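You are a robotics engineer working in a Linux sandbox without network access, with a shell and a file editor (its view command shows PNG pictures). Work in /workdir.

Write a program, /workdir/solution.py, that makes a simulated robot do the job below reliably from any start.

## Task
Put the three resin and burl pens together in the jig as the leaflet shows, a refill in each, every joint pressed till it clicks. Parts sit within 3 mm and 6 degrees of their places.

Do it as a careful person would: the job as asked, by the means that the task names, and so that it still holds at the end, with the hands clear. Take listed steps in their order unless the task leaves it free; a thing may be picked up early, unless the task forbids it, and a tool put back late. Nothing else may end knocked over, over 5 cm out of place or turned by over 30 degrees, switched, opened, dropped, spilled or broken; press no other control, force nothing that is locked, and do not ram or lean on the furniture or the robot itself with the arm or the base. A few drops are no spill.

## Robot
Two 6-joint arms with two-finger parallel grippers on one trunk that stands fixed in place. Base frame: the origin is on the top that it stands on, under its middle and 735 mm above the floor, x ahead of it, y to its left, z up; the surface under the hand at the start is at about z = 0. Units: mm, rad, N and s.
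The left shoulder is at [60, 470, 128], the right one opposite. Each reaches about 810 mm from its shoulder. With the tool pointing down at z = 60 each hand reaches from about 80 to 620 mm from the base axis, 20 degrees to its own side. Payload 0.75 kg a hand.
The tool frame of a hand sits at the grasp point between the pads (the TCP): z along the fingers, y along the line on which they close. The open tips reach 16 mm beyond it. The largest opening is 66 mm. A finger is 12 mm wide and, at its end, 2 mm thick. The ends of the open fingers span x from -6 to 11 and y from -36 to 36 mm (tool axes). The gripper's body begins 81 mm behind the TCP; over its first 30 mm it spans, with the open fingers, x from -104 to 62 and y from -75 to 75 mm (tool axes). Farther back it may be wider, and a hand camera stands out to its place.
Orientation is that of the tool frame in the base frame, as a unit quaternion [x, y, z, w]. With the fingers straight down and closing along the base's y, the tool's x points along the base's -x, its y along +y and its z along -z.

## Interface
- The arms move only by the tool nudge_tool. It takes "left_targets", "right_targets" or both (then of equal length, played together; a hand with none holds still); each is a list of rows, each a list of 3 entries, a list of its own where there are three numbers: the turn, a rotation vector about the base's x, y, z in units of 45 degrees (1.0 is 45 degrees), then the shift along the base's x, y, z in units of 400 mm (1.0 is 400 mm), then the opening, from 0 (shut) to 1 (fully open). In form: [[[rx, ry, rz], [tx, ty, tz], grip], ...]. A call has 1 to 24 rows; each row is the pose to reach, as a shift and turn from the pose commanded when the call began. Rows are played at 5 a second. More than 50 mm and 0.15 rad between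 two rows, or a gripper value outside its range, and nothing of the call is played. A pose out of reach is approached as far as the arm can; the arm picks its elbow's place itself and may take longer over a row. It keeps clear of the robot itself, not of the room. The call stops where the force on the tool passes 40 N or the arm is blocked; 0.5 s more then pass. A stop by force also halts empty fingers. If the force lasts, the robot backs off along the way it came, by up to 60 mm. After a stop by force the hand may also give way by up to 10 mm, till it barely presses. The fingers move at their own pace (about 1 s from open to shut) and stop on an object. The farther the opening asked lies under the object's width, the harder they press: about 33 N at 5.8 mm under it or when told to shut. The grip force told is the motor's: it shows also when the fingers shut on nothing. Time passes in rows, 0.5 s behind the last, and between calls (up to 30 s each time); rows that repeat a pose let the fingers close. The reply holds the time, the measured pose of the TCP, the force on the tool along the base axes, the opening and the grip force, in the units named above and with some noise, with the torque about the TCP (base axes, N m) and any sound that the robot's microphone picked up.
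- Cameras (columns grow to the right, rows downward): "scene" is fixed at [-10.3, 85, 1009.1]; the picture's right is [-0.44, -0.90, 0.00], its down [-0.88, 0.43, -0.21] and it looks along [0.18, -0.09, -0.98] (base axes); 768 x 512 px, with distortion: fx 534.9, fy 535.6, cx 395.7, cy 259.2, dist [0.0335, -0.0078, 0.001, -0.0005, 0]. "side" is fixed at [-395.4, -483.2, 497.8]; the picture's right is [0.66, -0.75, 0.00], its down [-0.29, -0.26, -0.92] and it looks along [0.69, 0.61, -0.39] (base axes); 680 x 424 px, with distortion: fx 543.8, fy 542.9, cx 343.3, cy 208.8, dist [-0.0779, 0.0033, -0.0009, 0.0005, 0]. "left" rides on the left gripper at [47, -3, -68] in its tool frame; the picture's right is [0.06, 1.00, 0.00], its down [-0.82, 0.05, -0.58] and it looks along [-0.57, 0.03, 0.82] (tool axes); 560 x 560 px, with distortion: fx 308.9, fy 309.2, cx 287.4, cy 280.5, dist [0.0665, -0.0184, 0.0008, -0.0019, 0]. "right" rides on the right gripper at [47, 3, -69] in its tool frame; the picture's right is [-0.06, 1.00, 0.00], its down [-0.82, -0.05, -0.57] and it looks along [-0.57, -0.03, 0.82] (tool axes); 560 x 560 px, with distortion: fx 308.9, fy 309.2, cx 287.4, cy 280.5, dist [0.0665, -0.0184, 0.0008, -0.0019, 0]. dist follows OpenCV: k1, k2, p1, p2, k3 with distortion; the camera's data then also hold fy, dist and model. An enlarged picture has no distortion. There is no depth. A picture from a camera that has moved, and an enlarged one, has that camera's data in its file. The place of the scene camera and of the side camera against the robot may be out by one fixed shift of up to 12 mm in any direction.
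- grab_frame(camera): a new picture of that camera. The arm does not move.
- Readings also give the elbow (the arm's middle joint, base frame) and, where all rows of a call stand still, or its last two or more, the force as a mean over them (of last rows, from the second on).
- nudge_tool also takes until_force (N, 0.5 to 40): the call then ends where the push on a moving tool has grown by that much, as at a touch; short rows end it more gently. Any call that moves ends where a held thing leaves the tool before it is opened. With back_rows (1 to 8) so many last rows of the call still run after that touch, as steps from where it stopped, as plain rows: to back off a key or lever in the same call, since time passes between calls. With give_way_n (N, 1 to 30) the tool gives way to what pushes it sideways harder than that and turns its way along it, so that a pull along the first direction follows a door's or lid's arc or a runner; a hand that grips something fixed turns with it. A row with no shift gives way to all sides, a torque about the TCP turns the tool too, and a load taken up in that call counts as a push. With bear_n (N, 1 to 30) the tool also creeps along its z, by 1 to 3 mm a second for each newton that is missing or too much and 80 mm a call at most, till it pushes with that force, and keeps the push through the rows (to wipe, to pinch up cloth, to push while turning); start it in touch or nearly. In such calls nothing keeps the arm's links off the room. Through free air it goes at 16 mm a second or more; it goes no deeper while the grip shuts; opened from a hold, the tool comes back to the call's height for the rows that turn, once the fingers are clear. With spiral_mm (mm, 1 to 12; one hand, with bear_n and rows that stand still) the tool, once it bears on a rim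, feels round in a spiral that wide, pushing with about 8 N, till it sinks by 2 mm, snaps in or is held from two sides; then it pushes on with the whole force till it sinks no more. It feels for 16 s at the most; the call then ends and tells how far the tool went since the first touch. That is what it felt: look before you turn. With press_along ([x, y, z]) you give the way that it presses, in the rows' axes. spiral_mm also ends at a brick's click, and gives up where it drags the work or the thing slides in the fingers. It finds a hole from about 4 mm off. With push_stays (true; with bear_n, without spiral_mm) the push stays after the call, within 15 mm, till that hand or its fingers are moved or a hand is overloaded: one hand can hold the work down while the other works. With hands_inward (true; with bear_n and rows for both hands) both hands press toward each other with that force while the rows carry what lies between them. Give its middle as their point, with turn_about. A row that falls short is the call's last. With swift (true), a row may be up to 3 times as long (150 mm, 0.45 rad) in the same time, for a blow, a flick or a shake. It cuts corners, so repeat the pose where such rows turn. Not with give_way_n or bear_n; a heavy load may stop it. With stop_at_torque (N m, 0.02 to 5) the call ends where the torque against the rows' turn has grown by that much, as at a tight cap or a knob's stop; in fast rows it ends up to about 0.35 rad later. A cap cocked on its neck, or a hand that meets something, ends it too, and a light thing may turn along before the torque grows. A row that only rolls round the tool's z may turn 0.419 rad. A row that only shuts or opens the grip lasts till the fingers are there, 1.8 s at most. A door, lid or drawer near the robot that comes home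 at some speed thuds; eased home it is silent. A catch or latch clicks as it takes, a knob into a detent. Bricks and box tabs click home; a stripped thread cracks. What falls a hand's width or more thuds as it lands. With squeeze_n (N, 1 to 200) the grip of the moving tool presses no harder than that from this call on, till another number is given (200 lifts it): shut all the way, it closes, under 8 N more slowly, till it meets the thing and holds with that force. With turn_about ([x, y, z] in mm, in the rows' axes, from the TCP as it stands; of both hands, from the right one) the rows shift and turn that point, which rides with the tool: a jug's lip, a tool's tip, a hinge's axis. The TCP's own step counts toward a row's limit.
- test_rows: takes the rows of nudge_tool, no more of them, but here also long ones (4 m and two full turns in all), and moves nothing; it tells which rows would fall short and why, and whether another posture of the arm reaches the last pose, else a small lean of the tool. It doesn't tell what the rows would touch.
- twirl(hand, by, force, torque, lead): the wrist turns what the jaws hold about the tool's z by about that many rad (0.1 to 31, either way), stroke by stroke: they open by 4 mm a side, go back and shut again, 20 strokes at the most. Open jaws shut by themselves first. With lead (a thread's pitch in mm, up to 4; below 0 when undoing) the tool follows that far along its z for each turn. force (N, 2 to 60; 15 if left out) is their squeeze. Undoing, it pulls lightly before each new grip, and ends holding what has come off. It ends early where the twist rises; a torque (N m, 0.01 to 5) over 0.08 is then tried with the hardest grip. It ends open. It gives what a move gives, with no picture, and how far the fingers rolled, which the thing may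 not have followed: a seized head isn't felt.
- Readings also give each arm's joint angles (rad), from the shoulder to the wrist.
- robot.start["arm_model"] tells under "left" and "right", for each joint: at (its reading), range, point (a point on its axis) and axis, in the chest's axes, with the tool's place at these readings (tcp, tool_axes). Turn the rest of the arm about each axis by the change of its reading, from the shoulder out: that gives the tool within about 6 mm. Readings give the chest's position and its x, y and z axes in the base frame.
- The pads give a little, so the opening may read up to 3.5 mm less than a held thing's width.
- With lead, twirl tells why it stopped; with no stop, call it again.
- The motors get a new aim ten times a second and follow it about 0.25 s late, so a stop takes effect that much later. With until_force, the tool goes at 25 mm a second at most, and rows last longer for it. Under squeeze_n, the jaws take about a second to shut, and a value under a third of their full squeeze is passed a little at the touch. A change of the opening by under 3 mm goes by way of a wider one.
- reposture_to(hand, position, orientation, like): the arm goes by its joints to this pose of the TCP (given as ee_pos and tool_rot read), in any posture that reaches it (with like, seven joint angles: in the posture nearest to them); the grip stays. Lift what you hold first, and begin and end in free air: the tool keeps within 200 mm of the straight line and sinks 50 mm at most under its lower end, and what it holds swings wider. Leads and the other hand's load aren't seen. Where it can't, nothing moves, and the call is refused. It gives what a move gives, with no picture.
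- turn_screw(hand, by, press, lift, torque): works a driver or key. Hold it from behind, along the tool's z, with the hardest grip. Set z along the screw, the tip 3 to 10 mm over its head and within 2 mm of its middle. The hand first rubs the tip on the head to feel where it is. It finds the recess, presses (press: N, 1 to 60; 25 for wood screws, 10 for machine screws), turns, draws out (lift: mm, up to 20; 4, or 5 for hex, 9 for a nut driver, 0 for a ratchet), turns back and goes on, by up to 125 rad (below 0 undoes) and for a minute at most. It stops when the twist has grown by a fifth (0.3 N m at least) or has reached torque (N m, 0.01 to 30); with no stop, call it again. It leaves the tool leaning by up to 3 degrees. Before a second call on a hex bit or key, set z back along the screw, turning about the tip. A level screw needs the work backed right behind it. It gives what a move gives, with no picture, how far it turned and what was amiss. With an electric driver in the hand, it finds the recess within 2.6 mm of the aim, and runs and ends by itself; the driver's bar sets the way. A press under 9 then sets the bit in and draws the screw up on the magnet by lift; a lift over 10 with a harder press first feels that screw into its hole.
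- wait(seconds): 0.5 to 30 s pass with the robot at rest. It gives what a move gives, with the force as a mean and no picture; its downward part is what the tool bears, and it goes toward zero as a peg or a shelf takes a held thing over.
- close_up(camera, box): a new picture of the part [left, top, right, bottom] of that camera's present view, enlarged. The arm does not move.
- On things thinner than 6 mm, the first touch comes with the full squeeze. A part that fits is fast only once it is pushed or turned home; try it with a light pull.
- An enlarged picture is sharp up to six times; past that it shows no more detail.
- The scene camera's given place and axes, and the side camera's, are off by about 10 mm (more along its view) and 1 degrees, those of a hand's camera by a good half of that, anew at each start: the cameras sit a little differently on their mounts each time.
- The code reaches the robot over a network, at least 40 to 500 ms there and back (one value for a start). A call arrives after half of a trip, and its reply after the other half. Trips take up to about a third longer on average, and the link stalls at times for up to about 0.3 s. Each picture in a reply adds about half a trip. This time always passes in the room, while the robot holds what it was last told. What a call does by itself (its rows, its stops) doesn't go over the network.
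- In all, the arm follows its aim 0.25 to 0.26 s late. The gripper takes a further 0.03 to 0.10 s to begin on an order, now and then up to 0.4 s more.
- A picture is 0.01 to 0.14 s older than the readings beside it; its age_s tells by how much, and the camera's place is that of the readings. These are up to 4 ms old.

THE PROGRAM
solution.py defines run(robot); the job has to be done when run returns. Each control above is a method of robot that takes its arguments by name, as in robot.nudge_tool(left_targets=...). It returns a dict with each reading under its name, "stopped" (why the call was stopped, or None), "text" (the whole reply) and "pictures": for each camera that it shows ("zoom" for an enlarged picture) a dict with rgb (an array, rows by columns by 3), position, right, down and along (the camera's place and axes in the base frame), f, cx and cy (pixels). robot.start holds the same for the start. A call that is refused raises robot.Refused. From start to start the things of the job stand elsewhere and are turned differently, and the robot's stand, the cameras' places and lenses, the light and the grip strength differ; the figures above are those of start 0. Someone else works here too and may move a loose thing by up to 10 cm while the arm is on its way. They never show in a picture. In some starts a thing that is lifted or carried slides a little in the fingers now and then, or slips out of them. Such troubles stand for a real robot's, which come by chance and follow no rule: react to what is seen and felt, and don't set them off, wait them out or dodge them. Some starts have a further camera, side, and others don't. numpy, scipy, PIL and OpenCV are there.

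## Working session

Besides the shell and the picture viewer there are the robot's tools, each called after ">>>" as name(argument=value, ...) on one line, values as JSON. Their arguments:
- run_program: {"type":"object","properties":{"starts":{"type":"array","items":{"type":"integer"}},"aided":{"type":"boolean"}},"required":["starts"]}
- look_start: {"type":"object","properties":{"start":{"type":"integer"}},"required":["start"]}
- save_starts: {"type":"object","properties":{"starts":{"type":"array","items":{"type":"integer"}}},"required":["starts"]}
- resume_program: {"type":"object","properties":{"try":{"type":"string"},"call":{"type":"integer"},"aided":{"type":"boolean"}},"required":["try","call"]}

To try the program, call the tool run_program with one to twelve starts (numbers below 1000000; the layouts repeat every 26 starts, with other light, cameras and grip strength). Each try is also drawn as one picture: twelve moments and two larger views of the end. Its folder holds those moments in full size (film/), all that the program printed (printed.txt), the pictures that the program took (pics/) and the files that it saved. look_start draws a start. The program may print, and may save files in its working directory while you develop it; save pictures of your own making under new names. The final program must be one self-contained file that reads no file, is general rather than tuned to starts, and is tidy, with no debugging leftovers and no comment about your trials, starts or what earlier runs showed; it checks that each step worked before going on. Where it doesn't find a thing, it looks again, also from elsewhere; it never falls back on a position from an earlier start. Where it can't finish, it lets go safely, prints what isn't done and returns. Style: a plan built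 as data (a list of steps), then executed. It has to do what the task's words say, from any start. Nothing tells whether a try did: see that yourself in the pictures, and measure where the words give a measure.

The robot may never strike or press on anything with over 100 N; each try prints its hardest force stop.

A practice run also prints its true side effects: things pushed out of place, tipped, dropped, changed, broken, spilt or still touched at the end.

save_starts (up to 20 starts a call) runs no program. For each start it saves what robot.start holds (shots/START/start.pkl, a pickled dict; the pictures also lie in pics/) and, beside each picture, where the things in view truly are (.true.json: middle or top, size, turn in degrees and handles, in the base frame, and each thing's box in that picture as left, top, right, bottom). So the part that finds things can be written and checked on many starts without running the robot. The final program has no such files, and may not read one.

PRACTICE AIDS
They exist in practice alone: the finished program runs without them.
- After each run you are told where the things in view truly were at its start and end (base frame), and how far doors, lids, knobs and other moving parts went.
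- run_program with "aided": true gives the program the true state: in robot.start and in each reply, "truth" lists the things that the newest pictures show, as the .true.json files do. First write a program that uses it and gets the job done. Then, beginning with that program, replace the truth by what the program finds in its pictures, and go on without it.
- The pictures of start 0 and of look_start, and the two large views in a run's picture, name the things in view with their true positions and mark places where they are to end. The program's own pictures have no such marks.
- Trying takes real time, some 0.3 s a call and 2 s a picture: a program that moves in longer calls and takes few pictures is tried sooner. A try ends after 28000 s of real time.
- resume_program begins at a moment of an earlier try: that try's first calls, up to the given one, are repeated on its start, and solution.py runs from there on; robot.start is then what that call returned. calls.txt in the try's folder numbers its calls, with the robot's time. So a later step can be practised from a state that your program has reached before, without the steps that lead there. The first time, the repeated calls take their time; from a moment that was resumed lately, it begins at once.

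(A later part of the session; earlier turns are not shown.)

```bash
cd /workdir && cat src/a_geometry.py src/b_picture.py src/c_board.py
```

```text
"""Assemble the three pens in the jig, as the leaflet shows.

All places are in the board's frame (mm): x away from the robot, y to its left, z up from the
table.  Every picture is matched against a model of the board, which tells where its camera truly
is and keeps each arm calibrated.  Parts are measured in the same way, as turned shapes.
"""
import math
import re
from dataclasses import dataclass
from itertools import permutations, product

import cv2
import numpy as np
from scipy.spatial.transform import Rotation

# ------------------------------------------------------------------------------------ geometry

UP = np.array([0.0, 0.0, 1.0])


def turn(vector):
    return cv2.Rodrigues(np.asarray(vector, float))[0]


def turn_vector(matrix):
    return Rotation.from_matrix(matrix).as_rotvec()


def unit(vectors):
    return vectors / (np.linalg.norm(vectors, axis=-1, keepdims=True) + 1e-12)


def pose(position=(0.0, 0.0, 0.0), rotation=None):
    matrix = np.eye(4)
    matrix[:3, 3] = position
    if rotation is not None:
        matrix[:3, :3] = rotation
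    return matrix


def inverse(frame):
    return pose(-frame[:3, :3].T @ frame[:3, 3], frame[:3, :3].T)


def carry(frame, points):
    return np.asarray(points, float) @ frame[:3, :3].T + frame[:3, 3]


def stepped(frame, step):
    """The frame after a step (turn, shift) given in its own axes."""
    return frame @ pose(step[3:], turn(step[:3]))


def step_between(start, end):
    relative = inverse(start) @ end
    return np.r_[turn_vector(relative[:3, :3]), relative[:3, 3]]


def shifted(frame, shift):
    return pose(shift) @ frame


def blend(start, end, share):
    return stepped(start, step_between(start, end) * share)


def lean(frame):
    """Angle of the frame's z against the vertical, in degrees."""
    return math.degrees(math.acos(np.clip(frame[2, 2], -1, 1)))


def level(frame):
    """The frame put flat on the table."""
    return pose((*frame[:2, 3], 0), turn([0, 0, math.atan2(frame[1, 0], frame[0, 0])]))


def frame_along(position, axis, heading=(1.0, 0.0, 0.0)):
    """A frame with z along the axis and x as near to the heading as it can be."""
    z = unit(np.asarray(axis, float))
    y = np.cross(z, heading)
    y = unit(y if np.linalg.norm(y) > 1e-3 else np.cross(z, [0.3, 0.5, 0.8]))
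    return pose(position, np.column_stack([np.cross(y, z), y, z]))


def hand_pose(position, heading, tilt=0.0):
    """The tool pointing down, its camera behind it as seen along the heading (degrees).

    A tilt swings the fingers forward along the heading, so that the camera comes down.
    """
    rotation = turn([0, 0, math.radians(heading)]) @ turn([0, -math.radians(tilt), 0])
    return pose(position, rotation @ np.diag([-1.0, 1.0, -1.0]))


def rolled(frame, degrees):
    """The frame turned about its own z."""
    return frame @ pose(rotation=turn(UP * math.radians(degrees)))


def advanced(frame, distance):
    """The frame moved along its own z."""
    return frame @ pose(UP * distance)


def heading_of(tool):
    """The way (degrees) that the hand's camera looks, as seen from above."""
    ahead = tool[:3, :3] @ (-1, 0, 0.6)
    return math.degrees(math.atan2(ahead[1], ahead[0]))


def spread(turn_deg, shift_mm, pivot=(0.0, 0.0, 0.0), axes=np.eye(3)):
    """Information matrix of a pose known to these standard deviations.

    They hold for turns about the pivot, and along the axes; both are given in the pose's own frame.
    """
    sigma = np.r_[np.radians(np.broadcast_to(turn_deg, 3)), np.broadcast_to(shift_mm, 3)]
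    at_pivot = np.eye(6)
    at_pivot[3:, :3] = np.cross(np.eye(3), pivot).T
    scaled = np.kron(np.eye(2), axes.T) @ at_pivot / sigma[:, None]
    return scaled.T @ scaled


# ------------------------------------------------------------------------------------ pictures

def chroma(rgb):
    """Red against green and blue against green."""
    levels = np.log(np.asarray(rgb, np.float32) + 6)
    return levels[..., ::2] - levels[..., 1:2]


class Picture:
    """A camera picture with its lens.  `told` is the reported camera pose, `pose` the true one."""

    def __init__(self, data, balance=1.0):
        self.rgb = np.asarray(data["rgb"])
        self.smooth = cv2.GaussianBlur((self.rgb * balance).astype(np.float32), (0, 0), 0.7)
        self.size = np.array(self.rgb.shape[1::-1])
        self.focal = np.array([data["f"], data.get("fy", data["f"])], float)
        self.centre = np.array([data["cx"], data["cy"]], float)
        self.distortion = np.array(data.get("dist", np.zeros(5)), float)
        axes = np.column_stack([data["right"], data["down"], data["along"]])
        self.told = pose(data["position"], Rotation.from_matrix(axes).as_matrix())
        self.pose = self.told.copy()
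        self.hidden = np.zeros(self.rgb.shape[:2], np.uint8)
        self.edge_maps = {}

    def pixels(self, points):
        """Pixels of points given in the camera's own frame."""
        depth = np.maximum(points[..., 2], 1.0)
        x, y = points[..., 0] / depth, points[..., 1] / depth
        k1, k2, p1, p2, _ = self.distortion
        r2 = np.minimum(x * x + y * y, 2.2)
        gain = 1 + k1 * r2 + k2 * r2 * r2
        bent = np.stack([x * gain + 2 * p1 * x * y + p2 * (r2 + 2 * x * x),
                         y * gain + 2 * p2 * x * y + p1 * (r2 + 2 * y * y)], -1)
        return bent * self.focal + self.centre

    def project(self, points):
        return self.pixels(carry(inverse(self.pose), points))

    def rays(self, pixels):
        lens = np.array([[self.focal[0], 0, self.centre[0]], [0, self.focal[1], self.centre[1]],
                         [0, 0, 1]])
        flat = cv2.undistortPoints(np.asarray(pixels, float).reshape(-1, 1, 2), lens,
                                   self.distortion).reshape(-1, 2)
        return unit(np.column_stack([flat, np.ones(len(flat))])) @ self.pose[:3, :3].T

    def on_level(self, pixels, height):
        rays, eye = self.rays(pixels), self.pose[:3, 3]
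        return eye + rays * ((height - eye[2]) / np.minimum(rays[:, 2:], -1e-3))

    def shows(self, pixels, border=3):
        inside = np.all((pixels > border) & (pixels < self.size - 1 - border), axis=-1)
        column, row = np.moveaxis(np.where(inside[..., None], pixels, 0).astype(int), -1, 0)
        return inside & (self.hidden[row, column] == 0)

    def sample(self, pixels, image=None):
        grid = np.asarray(pixels, np.float32)
        rows = grid.reshape(-1, grid.shape[-2], 2)
        values = cv2.remap(self.smooth if image is None else image, rows, None, cv2.INTER_LINEAR,
                           borderMode=cv2.BORDER_REPLICATE)
        return values.reshape(*grid.shape[:-1], -1)

    def patch(self, pixels, margin=0):
        """A mask of the convex hull of these pixels."""
        hull = cv2.convexHull(np.clip(pixels, -1e4, 1e4).astype(np.int32))
        mask = cv2.fillConvexPoly(np.zeros_like(self.hidden), hull, 1)
        return cv2.polylines(mask, [hull], True, 1, max(1, int(2 * margin)))

    def hide(self, pixels, margin=3):
        self.hidden |= self.patch(pixels, margin)

    def edges(self, shrink):
        """How much of an edge there is, from 0 to 1, across each of eight directions."""
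        if shrink not in self.edge_maps:
            rows, columns = self.size[::-1] // shrink
            small = cv2.resize(self.smooth[:rows * shrink, :columns * shrink], (columns, rows),
                               interpolation=cv2.INTER_AREA)
            dx, dy = (cv2.Sobel(np.log(small + 10), -1, *order) for order in ((1, 0), (0, 1)))
            change = [np.linalg.norm(dx * math.cos(angle) + dy * math.sin(angle), axis=-1)
                      for angle in np.arange(8) * math.pi / 8]
            self.edge_maps[shrink] = [
                cv2.GaussianBlur(np.clip((change[i] - 0.8 * change[i - 4]) / 0.6, 0, 1), (0, 0), 0.8)
                for i in range(8)]
        return self.edge_maps[shrink]


@dataclass
class Outline:
    """Points on a model's visible edges, in the model's frame.

    Seen from the camera, the body lies to the left of the tangent.  `contrast` weighs the colour
    channels so that the sum rises into the body; all zeros stand for any change of colour.
    """
    points: np.ndarray
    tangents: np.ndarray
    contrast: np.ndarray


@dataclass
class Match:
    pose: np.ndarray          # of the model, in the camera's frame
    information: np.ndarray   # what the picture alone tells about a step of that pose
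    found: int                # edge points that fit
    expected: int             # edge points that should show

    @property
    def share(self):
        return self.found / max(self.expected, 1)


def edge_profiles(picture, model_pose, outline, reach):
    """Edge strength across each shown outline point: points, pixels, normals, offsets, strength."""
    seen = carry(model_pose, outline.points)
    pixels = picture.pixels(seen)
    keep = picture.shows(pixels) & (seen[:, 2] > 15)
    points, pixels, contrast = outline.points[keep], pixels[keep], outline.contrast[keep]
    along = unit(picture.pixels(carry(model_pose, points + 0.05 * outline.tangents[keep])) - pixels)
    across = np.column_stack([along[:, 1], -along[:, 0]])
    offsets = np.arange(-reach - 1.0, reach + 1.01, 0.5)
    if not len(points):
        return points, pixels, across, offsets[1:-1], np.zeros((0, len(offsets) - 2))
    line = pixels[:, None] + across[:, None] * offsets[:, None]
    colour = sum(picture.sample(line + side * along[:, None]) for side in (-1.5, 0, 1.5)) / 3
    change = (colour[:, 2:] - colour[:, :-2]) / (colour.mean(1, keepdims=True) + 8)
    strength = np.where(contrast.any(1)[:, None], np.einsum("nsc,nc->ns", change, contrast),
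                        np.sqrt((change ** 2).mean(2)))
    return points, pixels, across, offsets[1:-1], strength


def pose_slopes(picture, model_pose, points, across):
    """How far each point moves across its edge, in pixels, for a step of the model's pose."""
    here = picture.pixels(carry(model_pose, points))
    sizes = np.array([1e-4] * 3 + [1e-2] * 3)
    moved = [picture.pixels(carry(stepped(model_pose, step), points)) for step in np.diag(sizes)]
    return np.column_stack([((there - here) * across).sum(1) for there in moved]) / sizes


def match_edges(picture, outline_for, guess, trust, reaches, start=None, noise=0.5, worth=200):
    """Fit a model's pose in the camera's frame to the picture's edges.

    `trust` is the information matrix of the guess, `reaches` the search widths (pixels) from
    coarse to fine, and `outline_for(eye)` gives the edges visible from a point of the model's frame.
    All edge points together count as `worth` independent ones at the most.
    """
    current = guess if start is None else start
    result = Match(current, np.zeros((6, 6)), 0, 0)
    for reach in reaches:
        outline = outline_for(inverse(current)[:3, 3])
        points, pixels, across, offsets, strength = edge_profiles(picture, current, outline, reach)
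        rows = np.arange(len(points))
        favoured = np.minimum(strength, 0.12 + 0.25 * strength) * np.exp(-0.7 * (offsets / reach) ** 2)
        peaks = (strength[:, 1:-1] >= strength[:, :-2]) & (strength[:, 1:-1] >= strength[:, 2:])
        best = (favoured[:, 1:-1] * peaks).argmax(1) + 1
        before, peak, after = (strength[rows, best + side] for side in (-1, 0, 1))
        sharp = (peak > 0.025) & (peak >= before) & (peak >= after)
        if sharp.sum() < 8:
            return Match(current, np.zeros((6, 6)), 0, len(points))
        offset = offsets[best] + 0.25 * (before - after) / np.minimum(before - 2 * peak + after, -1e-6)
        targets = (pixels + across * offset[:, None])[sharp]
        points, across = points[sharp], across[sharp]
        width = max(noise, reach / 6)
        for _ in range(4):
            misses = ((targets - picture.pixels(carry(current, points))) * across).sum(1)
            slopes = pose_slopes(picture, current, points, across)
            weights = min(0.25, worth / len(points)) / (width ** 2 + misses ** 2)
            information = slopes.T @ (slopes * weights[:, None])
            pull = slopes.T @ (weights * misses) - trust @ step_between(guess, current)
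            current = stepped(current, np.linalg.solve(information + trust, pull))
        result = Match(current, information, int((np.abs(misses) < 1.6 * width).sum()), len(rows))
    return result


def peaks(score, count, apart):
    """(value, row, column) of the highest peaks of a map, at least `apart` cells from each other."""
    score, found = score.astype(np.float32), []
    for _ in range(count):
        _, value, _, (column, row) = cv2.minMaxLoc(score)
        found.append((value, row, column))
        cv2.circle(score, (column, row), apart, -1e9, -1)
    return found


def slide(picture, outline_for, guess, trust, count=1):
    """Slide a model's outline over the picture: the best scores, each with its pose in the camera's frame."""
    outline = outline_for(inverse(guess)[:3, 3])
    pixels = picture.pixels(carry(guess, outline.points))
    shown = picture.shows(pixels)
    if shown.sum() < 12:
        return [(0.0, guess)]
    points, pixels = outline.points[shown], pixels[shown]
    along = picture.pixels(carry(guess, points + 0.05 * outline.tangents[shown])) - pixels
    directions = np.round(np.arctan2(-along[:, 0], along[:, 1]) * 8 / math.pi).astype(int) % 8
    middle = points.mean(0)
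    slopes = pose_slopes(picture, guess, np.array([middle, middle]), np.eye(2))
    gain = np.linalg.solve(trust, slopes.T)
    wander = slopes @ gain
    shrink = max(1, round(0.4 * picture.focal[0] / carry(guess, middle)[2]))
    span = int(np.clip(3 * math.sqrt(wander.diagonal().max()) / shrink, 2, 120))
    maps = [np.pad(edges, span + 1, constant_values=0.15) for edges in picture.edges(shrink)]
    score = sum(maps[direction][row + 1:row + 2 * span + 2, column + 1:column + 2 * span + 2]
                for direction, (column, row) in zip(directions, (pixels // shrink).astype(int)))
    shifts = np.stack(np.meshgrid(*[np.arange(-span, span + 1) * shrink] * 2), -1)
    score = score / len(points) - 0.008 * (shifts @ np.linalg.inv(wander) * shifts).sum(-1)
    return [(value, stepped(guess, gain @ np.linalg.solve(wander, shifts[row, column])))
            for value, row, column in peaks(score, count, 3) if value > -1]


def locate(picture, outline_for, guess, trust, starts=None, worth=15, tries=3, likely=lambda frame: True):
    """Fit a model near a guess.  The poses, also that of the match, are in the board's frame."""
    def seen(frame):
        return inverse(picture.pose) @ frame

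    def merit(match):
        step = step_between(seen(guess), match.pose)
        return match.found / most - 0.006 * step @ trust @ step + 0.3 * likely(picture.pose @ match.pose)

    scale = picture.focal[0] / max(seen(guess)[2, 3], 60)
    noise = max(0.5, 0.08 * scale)
    reaches = [max(noise * 4, scale * reach) for reach in (2.0, 1.2, 0.7, 0.4, 0.3)]
    slid = sorted((scored for start in starts or [guess]
                   for scored in slide(picture, outline_for, seen(start), trust, 1 if starts else tries)),
                  key=lambda scored: -scored[0])
    matches = [match_edges(picture, outline_for, seen(guess), trust, reaches[first:], start, noise, worth)
               for first, start in [(2, None)] + [(0, start) for _, start in slid[:tries]]]
    most = max(1, *(match.expected for match in matches))
    match = max(matches, key=merit)
    match.pose = picture.pose @ match.pose
    return match


def relocate(picture, outline_for, guess, trust_for, wander, far_starts=None, likely=lambda frame: True):
    """Fit a model that may have wandered so many millimetres, or farther if that fits clearly better."""
    near = locate(picture, outline_for, guess, trust_for(wander), likely=likely)
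    if near.share > 0.8 and likely(near.pose):
        return near
    far = locate(picture, outline_for, guess, trust_for(3 + wander), far_starts, tries=5, likely=likely)
    return far if far.found > near.found + max(8, 0.15 * near.expected) or not likely(near.pose) else near


# ------------------------------------------------------------------------------------ the board

BOARD_TOP, JIG_TOP, HOLE_FLOOR = 18.0, 52.0, 28.0
HOLE_X, DOT_X, STATION_Y = -19.0, -43.0, (62.0, 0.0, -62.0)
RACK_X, RACK_Y = 73.0, (160.0, 212.0, 264.0)

WOODEN, GREY, DARKER, WHITE, LIGHTER = ((1, 0, -1), (-1, 0, 1), (-0.33, -0.34, -0.33), (0, 0, 1),
                                        (0.33, 0.34, 0.33))
PAINTED = (0.0, 0.0, 0.0)
WOOD_CHROMA = np.array([0.09, -0.205])

# Lower corner, upper corner, and how the block stands out from what lies round it.
BOARD = ((-109.8, -319.5, 0.0), (138.9, 319.5, BOARD_TOP), WOODEN)
RACKS = (((-87.0, 140.0, BOARD_TOP), (-59.0, 284.0, 41.2), DARKER),
         ((59.0, 140.0, BOARD_TOP), (87.0, 284.0, 29.0), DARKER),
         ((59.0, -284.0, BOARD_TOP), (87.0, -140.0, 51.8), DARKER))
JIG = (((-69.5, -104.6, BOARD_TOP), (19.4, 104.6, 25.9), GREY),
       ((-55.0, -95.0, 26.0), (5.0, 95.0, JIG_TOP), WOODEN))
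LABELS = [((x - 7.05, y - 50.05, BOARD_TOP), (x + 7.05, y + 50.05, BOARD_TOP + 0.4), WHITE)
          for x in (-98.0, -25.0, 48.0) for y in (-212.0, 212.0)]
MARKS = [((x, y, z), radius, contrast) for y in STATION_Y
         for x, z, radius, contrast in ((HOLE_X, JIG_TOP, 6.75, DARKER),
                                        (DOT_X, JIG_TOP + 0.3, 5.85, PAINTED))]


class Blocks:
    """The edges of blocks and of round marks on them.  Called with an eye, it gives their outline."""

    def __init__(self, blocks, marks=(), screens=(), gap=3.0):
        self.screens, self.rows = [*blocks, *screens], []
        sides = [(0, -1, 0), (1, 0, 0), (0, 1, 0), (-1, 0, 0)]
        for low, high, contrast in blocks:
            height = high[2] - low[2]
            ring = [(low[0], low[1]), (high[0], low[1]), (high[0], high[1]), (low[0], high[1])]
            for i, (a, b) in enumerate(zip(ring, ring[1:] + ring[:1])):
                self.line((*a, high[2]), (*b, high[2]), UP, sides[i] if height > 1 else -UP, contrast, gap)
                if height > 1:
                    self.line((*b, low[2]), (*a, low[2]), -UP, sides[i], contrast, gap)
                if height > 10:
                    self.line((*a, high[2]), (*a, low[2]), sides[i], sides[i - 1], contrast, gap)
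        for middle, radius, contrast in marks:
            for angle in np.arange(16) * math.pi / 8:
                out = np.array([math.cos(angle), math.sin(angle), 0])
                self.rows.append((middle + radius * out, np.cross(UP, out), UP, -UP, contrast))
        self.columns = [np.array(column, float) for column in zip(*self.rows)]

    def line(self, a, b, left, right, contrast, gap):
        """Add an edge with the normals of the faces to its left and to its right."""
        a, b = np.array(a, float), np.array(b, float)
        count = int(np.clip(np.linalg.norm(b - a) / gap, 3, 16 + np.linalg.norm(b - a) / gap / 6))
        self.rows.extend((a + (b - a) * (i + 0.5) / count, unit(b - a), left, right, contrast)
                         for i in range(count))

    def __call__(self, eye):
        points, tangents, left, right, contrast = self.columns
        toward = unit(eye - points)
        facing_left, facing_right = (left * toward).sum(1), (right * toward).sum(1)
        rim = ((facing_left > 0) != (facing_right > 0)) & (np.maximum(facing_left, facing_right) > 0.15)
        crease = (facing_left > 0.15) & (facing_right > 0.15) & (left[:, 2] > 0.5)
        keep = (rim | crease) & ~behind(self.screens, points, eye)
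        tangents = tangents * np.where(facing_left > 0, 1, -1)[:, None]
        contrast = np.where(crease[:, None], LIGHTER, contrast)
        return Outline(points[keep], tangents[keep], contrast[keep])


def behind(blocks, points, eye):
    """Which points the blocks hide from the eye."""
    toward = unit(eye - points) + 1e-9
    hidden = np.zeros(len(points), bool)
    for low, high, _ in blocks:
        if high[2] - low[2] > 1:
            a, b = (np.add(low, 0.3) - points) / toward, (np.subtract(high, 0.3) - points) / toward
            enter, leave = np.minimum(a, b).max(1), np.maximum(a, b).min(1)
            hidden |= (enter < leave) & (leave > 1)
    return hidden


board_outline = Blocks([BOARD, *RACKS, *LABELS], screens=JIG)
jig_outline = Blocks(JIG, MARKS)

# The leaflet leans on an easel.  Its frame has z off the sheet, x up it from the middle of its foot.
LEAFLET_SHEET, LEAFLET_SLOPE = ((6.0, -210.0, -0.1), (303.0, 210.0, 0.0), LIGHTER), 60.0
LEAFLET_PLAN = ((17.0, -181.0, -0.1), (85.5, -22.0, 0.0), DARKER)
leaflet_outline = Blocks([LEAFLET_SHEET, LEAFLET_PLAN, ((28.0, -173.5, -0.1), (74.0, -29.5, 0.0), WOODEN)])


def white_balance(picture):
    """Gains for the colours that give the board's wood its true hue, or None if little of it shows."""
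    pixels = picture.project([(x, y, BOARD_TOP) for x in (30, 110, 125) for y in range(-300, 301, 10)])
    shown = picture.shows(pixels)
    if shown.sum() < 25:
        return None
    red, blue = np.exp(WOOD_CHROMA - np.median(chroma(picture.sample(pixels[shown], picture.rgb)), axis=0))
    return np.array([red, 1, blue])


def search_board(picture, guess, trust, swing):
    """Match the board from many directions of view, up to `swing` rad off the guess."""
    def best_of(starts, reaches, count):
        matches = [match_edges(picture, board_outline, guess, trust, reaches, start) for start in starts]
        return sorted(matches, key=lambda match: -match.found)[:count]

    angles = np.linspace(-swing, swing, 2 * max(1, round(swing * picture.focal[0] / 11)) + 1)
    rough = best_of([pose(rotation=turn([a, b, 0])) @ guess for a in angles for b in angles], (10, 6), 4)
    fine = best_of([match.pose for match in rough], (6, 4, 3, 2), 1)[0]
    return best_of([fine.pose @ pose((0, along, 0)) for along in range(-60, 61, 6)], (6, 4, 3, 2), 1)[0]


def find_board(picture):
    """Pose of the board in the base frame, or None.  Sets the picture's pose in the board's frame."""
    cell = 4.0
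    x, y = np.meshgrid(np.arange(-200, 1000, cell), np.arange(-900, 900, cell), indexing="ij")
    picture.pose = picture.told
    pixels = picture.project(np.stack([x, y, np.full_like(x, BOARD_TOP)], -1))
    colour = picture.sample(pixels)
    warmth, shown = colour[..., 0] - colour[..., 2], picture.shows(pixels)
    plan = (np.clip(warmth - np.median(warmth[shown]), -5, 40) * shown).astype(np.float32)
    u, v = np.meshgrid(*[np.arange(-360, 361, cell)] * 2, indexing="ij")
    candidates = []
    for yaw in np.radians(np.arange(-60, 61, 3)):
        bx, by = u * math.cos(yaw) + v * math.sin(yaw), v * math.cos(yaw) - u * math.sin(yaw)
        wood, rim = ((bx > BOARD[0][0] - margin) & (bx < BOARD[1][0] + margin)
                     & (np.abs(by) < BOARD[1][1] + margin) for margin in (0, 24))
        template = (wood / wood.sum() - (rim & ~wood) / (rim & ~wood).sum()).astype(np.float32)
        candidates += [(score, pose((x[i, j], y[i, j], 0), turn([0, 0, yaw])))
                       for score, i, j in peaks(cv2.filter2D(plan, -1, template), 3, 6)]
    candidates.sort(key=lambda candidate: -candidate[0])
    guesses = [inverse(picture.told) @ board @ pose((along, across, 0)) for _, board in candidates[:4]
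               for along in (-20, 0, 20) for across in (-50, -25, 0, 25, 50)]
    best = max((match_edges(picture, board_outline, guess, spread((1, 1, 5), 20), (12, 8, 5, 3, 2, 2))
                for guess in guesses), key=lambda match: match.found)
    note("board", best.found, best.expected)  # DEV
    if best.share < 0.4 or best.found < 120:
        return None
    picture.pose = inverse(best.pose)
    return level(picture.told @ best.pose)
```

```bash
cd /workdir && cat tools/dev.py | head -150; cat tools/stats.py; cat tools/tail.sh
```

```text
# ---- development hooks
import pickle, time
np.set_printoptions(suppress=True, linewidth=250, precision=1)
LOG = []
CALLS = [0]
def extra(r): return [x for x in r['text'].split('\n') if not x.startswith(('time','left_','right_','chest','left joints','right joints'))]
def note(kind, *a):
    if kind == 'play':
        arm, r, batch = a
        LOG.append(dict(kind='move', hand=arm.side, call=CALLS[0], cmd=batch[-1], q=arm.q, text=r['text'], width=arm.width, tool=arm.tool))
        if extra(r) or r['stopped']: print('   ! call', CALLS[0], extra(r), r['stopped'])
    elif kind == 'picture':
        arm, p, box = a
        p.entry = dict(kind='pic', hand=arm.side, call=CALLS[0], q=arm.q, pose=p.pose, told=p.told, tool=arm.tool, width=arm.width, box=box, mount=arm.calibration.mount(), fits=[], balance=arm.balance); LOG.append(p.entry)
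    elif kind == 'look':
        arm, p, m, e = a
        p.entry.update(balance=arm.balance, pose=p.pose, tool=arm.tool, mount=arm.calibration.mount())
        print(f'   look {CALLS[0]} {arm.side} {m.found}/{m.expected}', np.round(np.degrees(e[:3]), 1), np.round(e[3:], 1))
    elif kind == 'fit':
        p, name, T, m = a[:4]
        if hasattr(p, 'entry'): p.entry['fits'].append((name, T))
        print(f'   fit {CALLS[0]} {name} {m.found}/{m.expected}', T[:3, 3], 'axis', np.degrees(T[:2, 2]), *a[4:])
    elif kind == 'learn':
        LOG.append(dict(kind='learn', hand=a[0].side, call=CALLS[0], q=a[0].q, direction=a[1], trailed=a[2], moved=a[3], predicted=a[4], start=a[5]))
    elif kind == 'settle':
        print('   settle', CALLS[0], a[0])
    elif kind == 'checkpoint':
        checkpoint(*a)
    else:
        print('  ', kind, *a)
def freeze(o, seen):
    if isinstance(o, Counted): return ('@robot',)
    if isinstance(o, Kind): return ('@kind', o.name)
    if type(o).__name__ in globals() and isinstance(globals()[type(o).__name__], type) and hasattr(o, '__dict__') and not isinstance(o, np.ndarray):
        if id(o) in seen: return ('@ref', id(o))
        seen.add(id(o))
        return ('@obj', type(o).__name__, id(o), {k: freeze(v, seen) for k, v in o.__dict__.items() if not (isinstance(o, Picture) and k in ('rgb', 'smooth', 'hidden', 'entry', 'edge_maps'))})
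    if isinstance(o, dict): return {k: freeze(v, seen) for k, v in o.items()}
    if isinstance(o, list): return [freeze(v, seen) for v in o]
    if isinstance(o, tuple): return ('@tuple', [freeze(v, seen) for v in o])
    return o
def thaw(o, robot, made):
    if isinstance(o, tuple):
        if o[0] == '@robot': return robot
        if o[0] == '@kind': return next(k for k in (NIB, LONG, BAND, REFILL, SHORT, CAP) if k.name == o[1])
        if o[0] == '@ref': return made[o[1]]
        if o[0] == '@tuple': return tuple(thaw(v, robot, made) for v in o[1])
        x = made[o[2]] = object.__new__(globals()[o[1]]); x.__dict__.update({k: thaw(v, robot, made) for k, v in o[3].items()}); return x
    if isinstance(o, dict): return {k: thaw(v, robot, made) for k, v in o.items()}
    if isinstance(o, list): return [thaw(v, robot, made) for v in o]
    return o
def checkpoint(bench, tag=''):
    pickle.dump(freeze(bench, set()), open(f'state_{CALLS[0]:04d}.pkl', 'wb')); print('== checkpoint', CALLS[0], tag, 'cpu', round(time.process_time()))
class Counted:
    def __init__(s, robot): s.robot = robot; s.start = robot.start; s.Refused = robot.Refused
    def __getattr__(s, name):
        def call(**kw):
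            CALLS[0] += 1
            return getattr(s.robot, name)(**kw)
        return call
_run = run
def run(robot):
    import sys, traceback, io
    out, sys.stdout = sys.stdout, open('out.txt', 'w')
    try: _run(Counted(robot))
    except Exception: traceback.print_exc(file=sys.stdout)
    finally:
        sys.stdout.close(); sys.stdout = out; pickle.dump(LOG, open('log.pkl', 'wb'))
        lines = open('out.txt').read().splitlines()
        print('\n'.join([l for l in lines if not l.startswith((' ', '=='))][-12:]))

def upgrade(bench):
    if not hasattr(bench, 'clicks'):
        bench.clicks = {pen: sum(p.kind.tight > 0 for p in bench.pen(pen)) for pen in PENS}
        for arm in bench.arms: arm.clicks = 0
        bench.active = bench.holder or next((a for a in bench.arms if a not in bench.parked), bench.arms[0])
        for p in bench.parts: p.last = None
    return bench
_upgrade = upgrade
def upgrade(bench):
    for arm in bench.arms: arm.lens.hidden = np.zeros((560, 560), np.uint8)
    return _upgrade(bench)
import sys,glob,re,numpy as np
for d in sorted(glob.glob(f'/workdir/runs/{sys.argv[1]}_start*'),key=lambda d:int(d.split('start')[1])):
    L=open(d+'/out.txt').read().splitlines(); out=[]; cur=None
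    for l in L:
        m=re.match(r'== checkpoint (\d+) (.*) (fit|check) cpu',l)
        if m: cur=dict(name=m[2]+('?' if m[3]=='check' else ''),call=m[1],ev=[],takes=0,aims=0,force=0); out.append(cur); continue
        if cur is None: continue
        if l.startswith('   take'): cur['takes']+=1
        if l.startswith('   aim'): cur['aims']+=1
        if 'pop' in l and 'heard' in l: cur['ev'].append('pop')
        if l.startswith('   bear'): cur['force']=max(cur['force'],int(l.split()[1]))
        if l.startswith('TROUBLE'): cur['ev'].append('T:'+' '.join(l.split()[-4:]))
        if 'tight route' in l: cur['ev'].append('tight%.0f'%float(l.split()[-1]))
        if '! call' in l and 'heard' not in l: cur['ev'].append('!'+l[15:60]) if not any(e[0]=='!' for e in cur['ev']) else 0
        if 'heard' in l and 'snap' not in l and 'pop' not in l: cur['ev'].append(l[-30:])
        m=re.search(r'fit (\d+) held .* change \[(.*?)\] \[(.*?)\]',l)
        if m:
            a=np.array(m[2].split(),float); b=np.array(m[3].split(),float)
            if np.abs(a).max()>3 or np.abs(b).max()>3: cur['ev'].append(f'slid@{m[1]}{a.round().astype(int).tolist()}{b.round().astype(int).tolist()}'.replace(' ',''))
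    print('##',d.split('/')[-1],L[-1][:60])
    for c in out:
        if c['ev'] or c['takes']>1 or c['aims']>8 or c['force']>22: print('  ',c['call'],c['name'],'takes',c['takes'],'aims',c['aims'],'F',c['force'],*c['ev'])
#!/bin/bash
# tail.sh RUN START N : the last N condensed lines before the first trouble
grep -v "  look" /workdir/runs/$1_start$2/out.txt | awk '/settle/{n++; next} {if(n) printf "   (%d settles)\n", n; n=0; print} /^TROUBLE/{exit}' | tail -${3:-20} | cut -c1-${W:-135}
```

```bash
cd /workdir && python3 tools/stats.py 044 | cut -c1-220
```

```text
## 044_start2 All three pens are done.
   688 silver clip cap takes 1 aims 10 F 9 slid@714[0,0,4][0,0,0]
   756 black clip cap takes 1 aims 5 F 11 slid@770[0,0,-4][0,0,0]
## 044_start3 All three pens are done.
   202 purple long barrel takes 2 aims 3 F 14
   525 teal refill takes 1 aims 2 F 0 tight-2
   561 red refill takes 1 aims 2 F 0 tight-1
   591 purple refill takes 1 aims 3 F 0 T:slid in the fingers
   623 purple refill takes 0 aims 3 F 0 T:slid in the fingers
   661 teal short barrel takes 2 aims 0 F 0 tight-12 T:for the right arm
   795 teal short barrel takes 0 aims 9 F 16 tight-1
## 044_start4 Not done: the red pen, from its long barrel on (there is no 
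   152 red long barrel takes 1 aims 5 F 29 slid@176[-1,-5,0][4,0,-3] slid@201[0,-16,0][13,0,4] T:not where it was
   207 red long barrel takes 1 aims 0 F 0 T:not where it was
   249 red long barrel takes 0 aims 0 F 0 T:way to take it
   291 red long barrel takes 0 aims 0 F 0 T:way to take it
   294 red long barrel takes 0 aims 0 F 0 T:way to take it
## 044_start5 All three pens are done.
   381 teal refill takes 1 aims 5 F 0 pop
   527 teal short barrel takes 1 aims 9 F 14
   609 red short barrel takes 1 aims 10 F 14
   756 gold clip cap takes 4 aims 5 F 16 pop slid@804[0,-1,4][0,0,2] pop pop pop
   875 silver clip cap takes 2 aims 5 F 11 pop
## 044_start6 All three pens are done.
   127 teal long barrel takes 2 aims 5 F 14
## 044_start7 All three pens are done.
   158 red long barrel takes 2 aims 0 F 0 tight-12 T:for the left arm
## 044_start8 All three pens are done.
   338 teal refill takes 1 aims 3 F 0 T:slid in the fingers
   393 red refill takes 1 aims 3 F 0 T:slid in the fingers
   701 black clip cap takes 1 aims 4 F 8 slid@716[0,4,0][-1,0,-2]
## 044_start10 All three pens are done.
   122 teal long barrel takes 2 aims 2 F 16 tight-3
## 044_start12 All three pens are done.
   164 red long barrel takes 1 aims 4 F 16 tight-0
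   666 gold clip cap takes 2 aims 4 F 11 pop
   727 silver clip cap takes 3 aims 4 F 14 slid@743[0,0,-4][0,0,0] pop pop
   818 black clip cap takes 4 aims 4 F 11 slid@866[0,0,6][0,0,0] pop pop pop pop T:it has not clicked
## 044_start13 All three pens are done.
   124 teal long barrel takes 1 aims 9 F 16
   419 teal refill takes 1 aims 2 F 0 pop
   781 silver clip cap takes 2 aims 4 F 11
## 044_start16 Not done: the teal pen, from its clip cap on (it sits badly 
   160 red long barrel takes 3 aims 2 F 14 slid@285[0,-3,0][2,0,-1]
   517 red refill takes 1 aims 2 F 0 tight-1
   669 purple short barrel takes 4 aims 5 F 14 pop pop
   759 gold clip cap takes 1 aims 0 F 0 slid@776[0,-2,12][0,0,-3] T:badly in the fingers
   778 gold clip cap takes 0 aims 0 F 0 T:badly in the fingers
   783 gold clip cap takes 0 aims 0 F 0 T:badly in the fingers
   788 gold clip cap takes 0 aims 0 F 0 T:badly in the fingers
   793 gold clip cap takes 0 aims 0 F 0 T:badly in the fingers
## 044_start18 Not done: the purple pen, from its refill on (it slid in the
   417 purple refill takes 1 aims 3 F 0 T:slid in the fingers
   446 purple refill takes 0 aims 2 F 0 T:slid in the fingers
   461 purple refill takes 0 aims 2 F 0 T:slid in the fingers
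   479 purple refill takes 0 aims 2 F 0 T:slid in the fingers
   495 purple refill takes 0 aims 3 F 0 T:slid in the fingers
```

```bash
cd /workdir && awk '/== checkpoint 818/{p=1} p' runs/044_start12/out.txt | grep -v "  look" | cut -c1-150 | head -150
```

```text
== checkpoint 818 black clip cap fit cpu 73
   take black clip cap right (np.float64(14.7), 0, 0) roll 0 cost 1.34
   fit 825 black clip cap 112/125 [ -72.9 -159.8   47.1] axis [-0.1 -0. ] moved [ 0.1  0.2 -0.2]
   fit 827 black clip cap 80/90 [ -73.4 -159.5   47. ] axis [-0.   0.2] moved [-0.5  0.3 -0.1]
   settle 829 [-0.1  0.4  0.3]
   width 12.9 hold error [-0.1  0.4  0.3]
== checkpoint 831 black clip cap held cpu 73
   put roll 0 cost 0.8
   fit 834 held black clip cap 41/47 [ -20.9 -118.6  289.9] axis [-11.4  -0.5] change [0.3 0.3 0.1] [-0.3  0.2  0.2]
   fit 834 jig 51/55 [-0.1  0.   0. ] axis [-0.  0.] 0.0
   fit 835 purple short barrel 114/128 [-19.2 -62.3 131.7] axis [0.2 0.1] moved [-0.3  0.5 -0.1]
   put roll 0 cost 0.78
   fit 837 held black clip cap 58/65 [-20.3 -62.8 221.6] axis [-0.1  0.4] change [-0.4 -0.2 -0.1] [ 0.1 -0.1 -0.1]
   fit 837 purple short barrel 97/127 [-19.1 -62.2 131.5] axis [0.2 0.1] moved [ 0.1  0.1 -0.2]
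   aim 4.3 25.1 
   settle 838 [ 0.1 -0.3 -2.1]
   fit 839 held black clip cap 58/65 [-20.5 -62.6 202.7] axis [-0.2 -0.1] change [ 0.2 -0.1  0.2] [ 0.1  0.  -0. ]
   fit 839 purple short barrel 100/128 [-19.3 -62.5 131.5] axis [0.2 0.1] moved [-0.2 -0.2 -0. ]
   aim 0.7 6.3 
   dip [-1.4 -0.1 -6.9]
   fit 841 held black clip cap 56/65 [-20.3 -62.6 189.8] axis [0.6 1.3] change [0.2 0.  0.2] [ 0.   0.1 -0. ]
   fit 841 purple short barrel 94/113 [-19.2 -62.4 131.4] axis [0.1 0.1] moved [ 0.1  0.1 -0.1]
   aim 1.6 16.4 askew
   settle 842 [-0.2 -0.  -1.9]
   fit 843 held black clip cap 52/65 [-18.9 -63.  179.3] axis [-0.   0.2] change [-0.1  0.  -0.4] [-0. -0.  0.]
   fit 843 purple short barrel 88/103 [-19.2 -62.3 131.4] axis [0.2 0.1] moved [ 0.1  0.1 -0. ]
   aim 0.4 6.0 
   dip [-0.4 -0.8 -0.8]
   bear 3 [ 0.  -0.4  0.4] [0.4 0.9] [ -0.8 -13.8   1.8  -0.3  -2.1   0.2] 12.9
   bear 6 [ 0.4  0.3 -0.1] [0.  0.2] [-0.2 -5.1  4.7  1.5 -3.3 -5.9] 12.9
   ! call 847 ['heard: snap'] None
   bear 9 [-0.3 -0.9 -1. ] [-0.1  0.1] [ -0.5   4.1 -11.9   1.4   7.2  -5.9] 12.9
   bear 11 [-0.7 -1.4 -1.2] [0.1 0.2] [ 0.2  2.8 -7.3 -0.2 -0.  -1.9] 12.9
   bear 9 [-0.2 -0.4 -1.1] [ 0. -0.] [ 0.2  2.1 -5.3 -0.3  3.1 -1.9] 12.9
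   bear 3 [-0.2 -0.3 -1.2] [ 0. -0.] [ 0.1  1.8 -5.2 -0.3  3.4 -1.9] 12.9
   bear 0 [ 0.1 -0.2 -1.2] [-0.1 -0. ] [-0.3  1.6 -4.8  1.5  4.1 -1.9] 12.9
   fit 852 held black clip cap 39/45 [-18.7 -62.2 165.2] axis [-0.3 -0.2] change [ 0.2 -0.2 -0.5] [0.1 0.  0.1]
   settle 852 [-0.3  0.3 -0. ]
   fit 855 black clip cap 80/88 [-21.2 -61.9 165.3] axis [-0.9 -0. ] moved [-2.5  0.  -0.7]
   stands [-2.5  0.  -0.7] -0.7
   take black clip cap right (np.float64(14.7), 0, 26) roll 0 cost 0.54
   fit 860 black clip cap 103/124 [-20.8 -62.1 165.2] axis [-0.9 -0.2] moved [ 0.5 -0.2 -0.1]
   fit 862 black clip cap 80/93 [-21.1 -62.4 165.3] axis [-1.  -0.2] moved [-0.4 -0.3  0. ]
   settle 864 [ 0.7 -0.3 -1. ]
   width 12.7 hold error [ 0.8 -0.2 -1. ]
   fit 866 held black clip cap 42/45 [-20.7 -63.1 165.5] axis [-1.2 -0.1] change [ 0.2 -0.3  6.1] [ 0.5  0.3 -0.3]
   settle 866 [1.9 1.1 0. ]
   settle 867 [ 0.3 -0.8 -2.1]
   ! call 868 ['heard: pop'] None
   settle 868 [ 0.8  0.5 -0.9]
   settle 869 [ 0.4 -0.3 -1.1]
   fit 872 black clip cap 83/92 [-19.1 -61.9 166.5] axis [-0.   0.2] moved [-0.   0.2  0.5]
   take black clip cap right (np.float64(14.7), 0, -26) roll 0 cost 0.67
   fit 877 black clip cap 90/103 [-19.  -62.  166.4] axis [-0.1  0.3] moved [ 0.1 -0.1 -0. ]
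   fit 879 black clip cap 87/113 [-19.2 -61.3 166.6] axis [-0.2  0.5] moved [-0.3  0.8  0.1]
   settle 881 [ 0.8 -0.8 -0.7]
   settle 882 [ 0.4  0.6 -0.7]
   width 12.6 hold error [ 0.5  0.6 -0.7]
   bear 3 [-1.7  0.9  0.4] [0.1 0.2] [-4.  -4.3  3.7  0.3 -3.6  9.9] 12.6
   ! call 885 ['heard: snap'] None
   bear 6 [-1.3  1.5 -0.8] [-0.1 -0.2] [-3.9  0.2 -6.6  0.3  9.5  7.9] 12.6
   ! call 886 ['heard: pop'] None
   bear 8 [-1.9  0.3 -1.1] [0.1 0.2] [-3.8 -0.4 -2.4  0.3 -0.4  0.9] 12.6
   ! call 887 ['heard: snap'] None
   bear 6 [-1.7  0.4 -1. ] [0.1 0.1] [-3.3 -0.6 -0.8 -0.3 -1.2  0.9] 12.6
   bear 3 [-1.5  0.9 -1.1] [0.1 0.2] [-3.4 -3.6  3.5 -0.3 -3.   0.9] 12.6
   bear 0 [-1.7  0.7 -1. ] [0.2 0.2] [-2.8 -3.6  4.2 -2.1 -5.   0.9] 12.6
   fit 890 held black clip cap 40/56 [-20.5 -61.3 165.4] axis [-0.   0.2] change [-0.1 -0.2 -2.2] [0.1 0.1 0.1]
   settle 890 [ 1.5 -0.8  0. ]
   settle 891 [ 0.3 -1.   0.2]
   settle 892 [ 0.6 -0.   0. ]
   fit 895 black clip cap 75/90 [-21.6 -58.1 165.3] axis [-1.   1.7] moved [-2.9  4.6 -0.7]
   stands [-2.9  4.6 -0.7] -0.3
   take black clip cap right (np.float64(15.714522364269342), 12, -13) roll 0 cost 0.92
   fit 900 black clip cap 90/103 [-21.1 -58.7 165.2] axis [-0.9  1.7] moved [ 0.5 -0.6 -0.1]
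   fit 902 black clip cap 75/83 [-21.3 -58.8 165.1] axis [-1.   1.8] moved [-0.2 -0.1 -0.1]
   settle 904 [-0.3  0.3  0.1]
   width 12.7 hold error [-0.4  0.3  0.1]
   fit 906 held black clip cap 50/54 [-21.5 -58.8 165.4] axis [-1.1  1.8] change [-0.  -0.2  0.5] [-0.1  0.1 -0.3]
   settle 906 [ 2.7 -3.6 -0. ]
   ! call 907 ['heard: pop'] None
   settle 907 [ 1.6 -0.1  0.3]
   ! call 908 ['heard: snap, pop'] None
   settle 908 [ 0.2 -0.8 -0.8]
   settle 909 [-0.3  0.8 -1.6]
   settle 910 [-0.5  0.3 -1.7]
   fit 913 black clip cap 72/88 [-21.5 -59.2 166.4] axis [-1.   1.3] moved [-2.8  3.3  0.4]
TROUBLE black clip cap it has not clicked
== checkpoint 913 trouble cpu 78
== checkpoint 916 black clip cap fit cpu 78
   take black clip cap right (np.float64(16.509886038872143), 24, 13) roll 0 cost 1.37
   fit 921 black clip cap 89/104 [-21.5 -59.5 166.6] axis [-1.   1.4] moved [ 0.1 -0.3  0.2]
   fit 923 black clip cap 74/79 [-21.7 -59.4 166.5] axis [-1.2  1.5] moved [-0.3  0.2 -0.1]
   settle 925 [-0.   1.1  0.4]
   settle 926 [-0.7 -1.4 -1.8]
   settle 927 [ 0.3  0.5 -1.5]
   settle 928 [0.2 0.2 0. ]
   width 12.7 hold error [0.2 0.4 0. ]
   bear 3 [-1.3  3.3  0.3] [-0.2  0.3] [ -8.  -13.9  15.8   7.4  -9.8 -10.2] 12.7
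   bear 6 [-1.6  2.3  0.1] [-0.3  0.2] [-7.8 -8.8  9.6  7.  -7.1 -9.5] 12.7
   ! call 932 ['heard: snap'] None
   bear 9 [-1.3  0.9 -0.8] [-0.1  0.3] [-4.8 -5.5  3.2  3.6 -3.8 -2.2] 12.7
   bear 11 [-1.3 -0.  -0.9] [-0.1  0.2] [-4.1 -0.2 -2.   3.7 -1.2 -1. ] 12.7
   bear 9 [-0.6  0.3 -0.9] [-0.1  0.2] [-2.2 -0.9 -0.2  1.9 -0.3  2.2] 12.7
   bear 3 [-0.6  0.1 -0.9] [-0.1  0.1] [-2.1 -0.2 -1.5  2.1  0.6  2.2] 12.7
   bear 0 [-0.5 -0.1 -0.3] [-0.1  0.2] [-1.7 -0.6  1.5  1.5 -3.2  2.2] 12.7
   fit 937 held black clip cap 46/48 [-19.4 -62.6 165.4] axis [-0.6  0.2] change [ 0.  -0.6 -0.6] [ 0.   0.1 -0.3]
   settle 937 [0.5 0.6 0. ]
   settle 938 [ 0.7 -0.1 -0.3]
   fit 941 black clip cap 72/79 [-19.2 -62.  165.3] axis [-0.1 -0. ] moved [-0.2  0.  -0.7]
   stands [-0.2  0.  -0.7] -0.3
== checkpoint 941 gold clip cap check cpu 78
   fit 947 jig 127/134 [ 0.1  0.  -0.2] axis [0.1 0. ] 0.0
   fit 948 gold clip cap 109/115 [-19.2  61.5 165.6] axis [-0.2 -0.2] moved [ 0.5 -0.6 -0.1]
   stands [-0.4 -0.5 -0.4] 0.3
== checkpoint 948 silver clip cap check cpu 79
   fit 950 jig 85/147 [ 0.1  0.1 -0.2] axis [0. 0.] -0.0
   fit 951 silver clip cap 90/95 [-19.5   0.1 165.8] axis [-0.1 -0.1] moved [-0.3  0.8 -0.1]
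   stands [-0.6  0.  -0.2] -1.5
== checkpoint 951 black clip cap check cpu 79
   fit 956 jig 124/134 [-0.   0.1 -0. ] axis [0. 0.] 0.0
   fit 957 black clip cap 94/117 [-18.8 -61.9 165.1] axis [-0. -0.] moved [ 0.4 -0.1 -0.2]
   stands [ 0.2 -0.1 -0.9] -1.2
All three pens are done.
```

```bash
cd /workdir && awk '/== checkpoint 158/{p=1} p' runs/044_start7/out.txt | cut -c1-170 | head -40; echo; awk '/== checkpoint 661/{p=1} p' runs/044_start3/out.txt | cut -c1-170 | head -40
```

```text
== checkpoint 158 red long barrel fit cpu 26
   take red long barrel left None roll 0 cost 0.7
   look 344 left 330/453 [-0.1  0.   0. ] [-0.2 -0.3  0.2]
   fit 345 red long barrel 123/154 [-98.5 322.1   7.7] axis [-15.   55.3] moved [ 0.3 -0.2 -0.5]
   fit 347 red long barrel 102/110 [-98.1 321.7   7.5] axis [-15.1  55.3] moved [ 0.2 -0.4 -1.1]
   settle 349 [ 0.5 -0.6  0.3]
   width 13.7 hold error [ 0.4  0.4 -0.7]
   look 354 left 224/282 [-0.1  0.1  0. ] [ 0.1  0.6 -0.1]
   fit 355 held red long barrel 76/84 [-84.  190.4 113.2] axis [-55.5   0.4] change [0.1 0.9 0. ] [-0.7  0.1 -0.1]
   take red long barrel left (42, 52, 0) roll 180 cost 3.26
   look 366 left 44/44 [-0.  -0.1  0.3] [-0.7  0.1 -0.1]
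   fit 367 red long barrel 141/151 [-131.9  241.     8.1] axis [-57.3  -0.1] moved [-0.9  0.9 -0.1]
   fit 369 red long barrel 119/129 [-131.2  242.3    7.8] axis [-57.3  -0.1] moved [ 0.8  1.3 -0.8]
   settle 371 [ 0.3 -0.1  0.3]
   width 13.7 hold error [-0.4  0.  -0.3]
== checkpoint 373 red long barrel held cpu 54
   put roll -30 cost 0.25
   tight route -12.201335351127195
TROUBLE red long barrel no clear way for the left arm
== checkpoint 373 trouble cpu 55
== checkpoint 375 red long barrel fit cpu 55
   put roll -30 cost 0.25
   look 379 left 210/216 [ 0.1 -0.1 -0.3] [-0.9  0.5  0. ]
   fit 380 held red long barrel 71/78 [-65.8 -29.9 140.8] axis [ 31.9 -18.5] change [ 0.3 -0.  -0. ] [0.5 0.4 0.7]
   fit 380 jig 97/145 [0.3 0.  0.1] axis [-0.1 -0. ] -0.0
   fit 381 silver nib 105/118 [-18.2   0.   28.3] axis [-0.3 -0. ] moved [ 0.1 -0.   0.3]
   put roll -30 cost 0.25
   fit 383 held red long barrel 52/60 [-16.7   1.4  78.3] axis [-0.8 -0.4] change [ 0.2 -0.6 -0. ] [ 0.6 -0.  -0.4]
   fit 383 silver nib 96/113 [-17.8   0.3  28.1] axis [-0.3  0.1] moved [ 0.4  0.4 -0.3]
   aim 2.2 8.2 
   settle 383 [-1.2 -1.5 -4.2]
   settle 384 [ 1.  -1.5 -1.1]
   settle 385 [ 0.1  0.4 -2.5]
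   settle 386 [ 0.7 -0.3 -1. ]
   settle 387 [-0.4 -0.1 -1.9]
   fit 388 held red long barrel 55/60 [-17.    0.3  75.2] axis [-0.7 -0.5] change [ 0.  -0.1 -0. ] [ 0.1 -0.  -0.1]
   fit 388 silver nib 92/106 [-17.6   0.5  28. ] axis [-0.4  0.2] moved [ 0.1  0.3 -0.1]
   aim 0.8 5.2 
   settle 388 [-0.8 -0.1 -1.2]
   settle 389 [ 1.1  0.9 -0.8]

== checkpoint 661 teal short barrel fit cpu 76
   take teal short barrel right None roll 0 cost 0.64
   look 764 right 447/571 [ 0.  0. -0.] [ 0.1 -0.3 -0.3]
   fit 765 teal short barrel 124/129 [ -66.2 -321.4    7.9] axis [-11.6 -56.1] moved [ 0.5 -0.8  0.5]
   fit 767 teal short barrel 81/88 [ -66.1 -321.9    7.6] axis [-11.6 -56.1] moved [ 0.1 -0.5  0.1]
   settle 769 [-0.9 -0.6 -0.9]
   settle 770 [-0.6 -0.3 -1. ]
   width 13.8 hold error [-1.   0.5  0.4]
   look 774 right 40/47 [-0.1 -0.  -0. ] [ 0.   0.2 -0.2]
   fit 775 held teal short barrel 57/62 [-107.7 -352.7  125.2] axis [-55.1  -0.2] change [-0.  -0.5 -0. ] [0.1 0.2 0.5]
   take teal short barrel right (27, 52, 0) roll 180 cost 3.13
   look 786 right 32/33 [0.  0.  0.1] [ 0.  -0.1 -0.1]
   fit 787 teal short barrel 115/132 [-139.9 -301.     7.6] axis [-57.3  -0.1] moved [-0.9 -1.1 -0.5]
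   fit 789 teal short barrel 117/129 [-139.2 -301.1    7.7] axis [-57.3  -0.1] moved [ 0.7 -0.1 -0. ]
   settle 791 [0.3 0.2 0.4]
   width 13.8 hold error [-0.3 -0.2 -0.4]
== checkpoint 793 teal short barrel held cpu 102
   put roll 90 cost 0.16
   tight route -11.864991726142115
TROUBLE teal short barrel no clear way for the right arm
== checkpoint 793 trouble cpu 102
== checkpoint 795 teal short barrel fit cpu 102
   put roll 90 cost 0.16
   tight route -0.976339703916814
   look 798 right 205/359 [-0.1  0.1  0.1] [ 0.3 -0.1  1.2]
   fit 799 held teal short barrel 68/83 [-72.   11.  230.5] axis [ 0.2 28.7] change [-0.   1.5 -0. ] [-0.1  0.1 -0.6]
   fit 799 jig 34/45 [-0.   0.1 -0. ] axis [-0.  0.] 0.0
   fit 800 gold band 124/172 [-19.3  62.2 111.6] axis [-0.1 -0.3] moved [0.  0.  0.2]
   put roll 40 cost 0.2
   fit 802 held teal short barrel 73/84 [-20.8  62.5 173.5] axis [-0.2 -0.6] change [0.1 0.  0. ] [-0.1  0.1 -0.2]
   fit 802 gold band 10/30 [-19.   62.  111.6] axis [ 0.1 -0.3] moved [ 0.4 -0.2  0. ]
   aim 2.0 13.9 
   settle 803 [ 0.7  2.2 -5.8]
   settle 804 [ 1.   1.8 -5.9]
   settle 805 [ 0.9  1.6 -5.6]
   settle 806 [ 1.1  1.3 -4.7]
   settle 807 [ 0.3  0.3 -3.7]
   settle 808 [ 1.5  0.7 -0.9]
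   settle 809 [ 0.1 -0.6 -2.1]
   fit 810 held teal short barrel 74/84 [-19.8  62.5 166.3] axis [ 0.1 -0. ] change [ 0. -0.  0.] [-0.  0.  0.]
```

```bash
cd /workdir && grep -h "heard" runs/0[34]*/out.txt | sed 's/.*heard: //' | sed "s/'.*//" | sort | uniq -c; for s in runs/044_start*; do awk '/check cpu/{p=1} p&&/stands/{printf "%s ", $0}' $s/out.txt | sed 's/ *stands//g; s/  */ /g'; echo; done; grep -h "stands" runs/044_start*/out.txt | wc -l
```

```text
     18 pop
    207 snap
      3 snap, pop
 [-0.2 -0.2 -0.4] 0.3 [ 0.2 -0.6 -0.2] 0.1 [-0.2 0.2 -0.6] 0.1 
 [-0.4 -0.5 -0.4] 0.3 [-0.6 0. -0.2] -1.5 [ 0.2 -0.1 -0.9] -1.2 
 [-0.6 0. -0.3] 2.5 [-0.1 -0.4 -0.2] 0.4 [-0.7 0.4 -0.7] 0.8 


 [-0.4 0.5 -0.5] 0.1 [-0.7 0.4 -0.2] 0.7 [-0.3 0.2 -0.5] -0.1 
 [ 0.1 -0.5 -0.3] -0.4 [-0.3 0.8 -0.2] -0.0 [-0.7 0.5 -0.7] -0.2 

 [-0. 1.1 -0.4] 3.3 [-0.3 0.5 -0.1] 1.6 [ 0.4 0.8 -0.4] 0.8 
 [-0.4 -0.5 -0.5] 0.2 [-0.5 -0.1 -0.1] 0.1 [-0. 0.9 -0.7] 0.3 
 [-0.6 -0.4 -0.7] 2.9 [-0.2 -0.6 -0.4] 0.2 [-0.3 1. -0.7] 0.8 
 [-0.1 -0.4 -0.4] 0.0 [-0.5 -0.9 -0.2] 0.1 [-0.9 -0. -0.6] 0.7 
199
```

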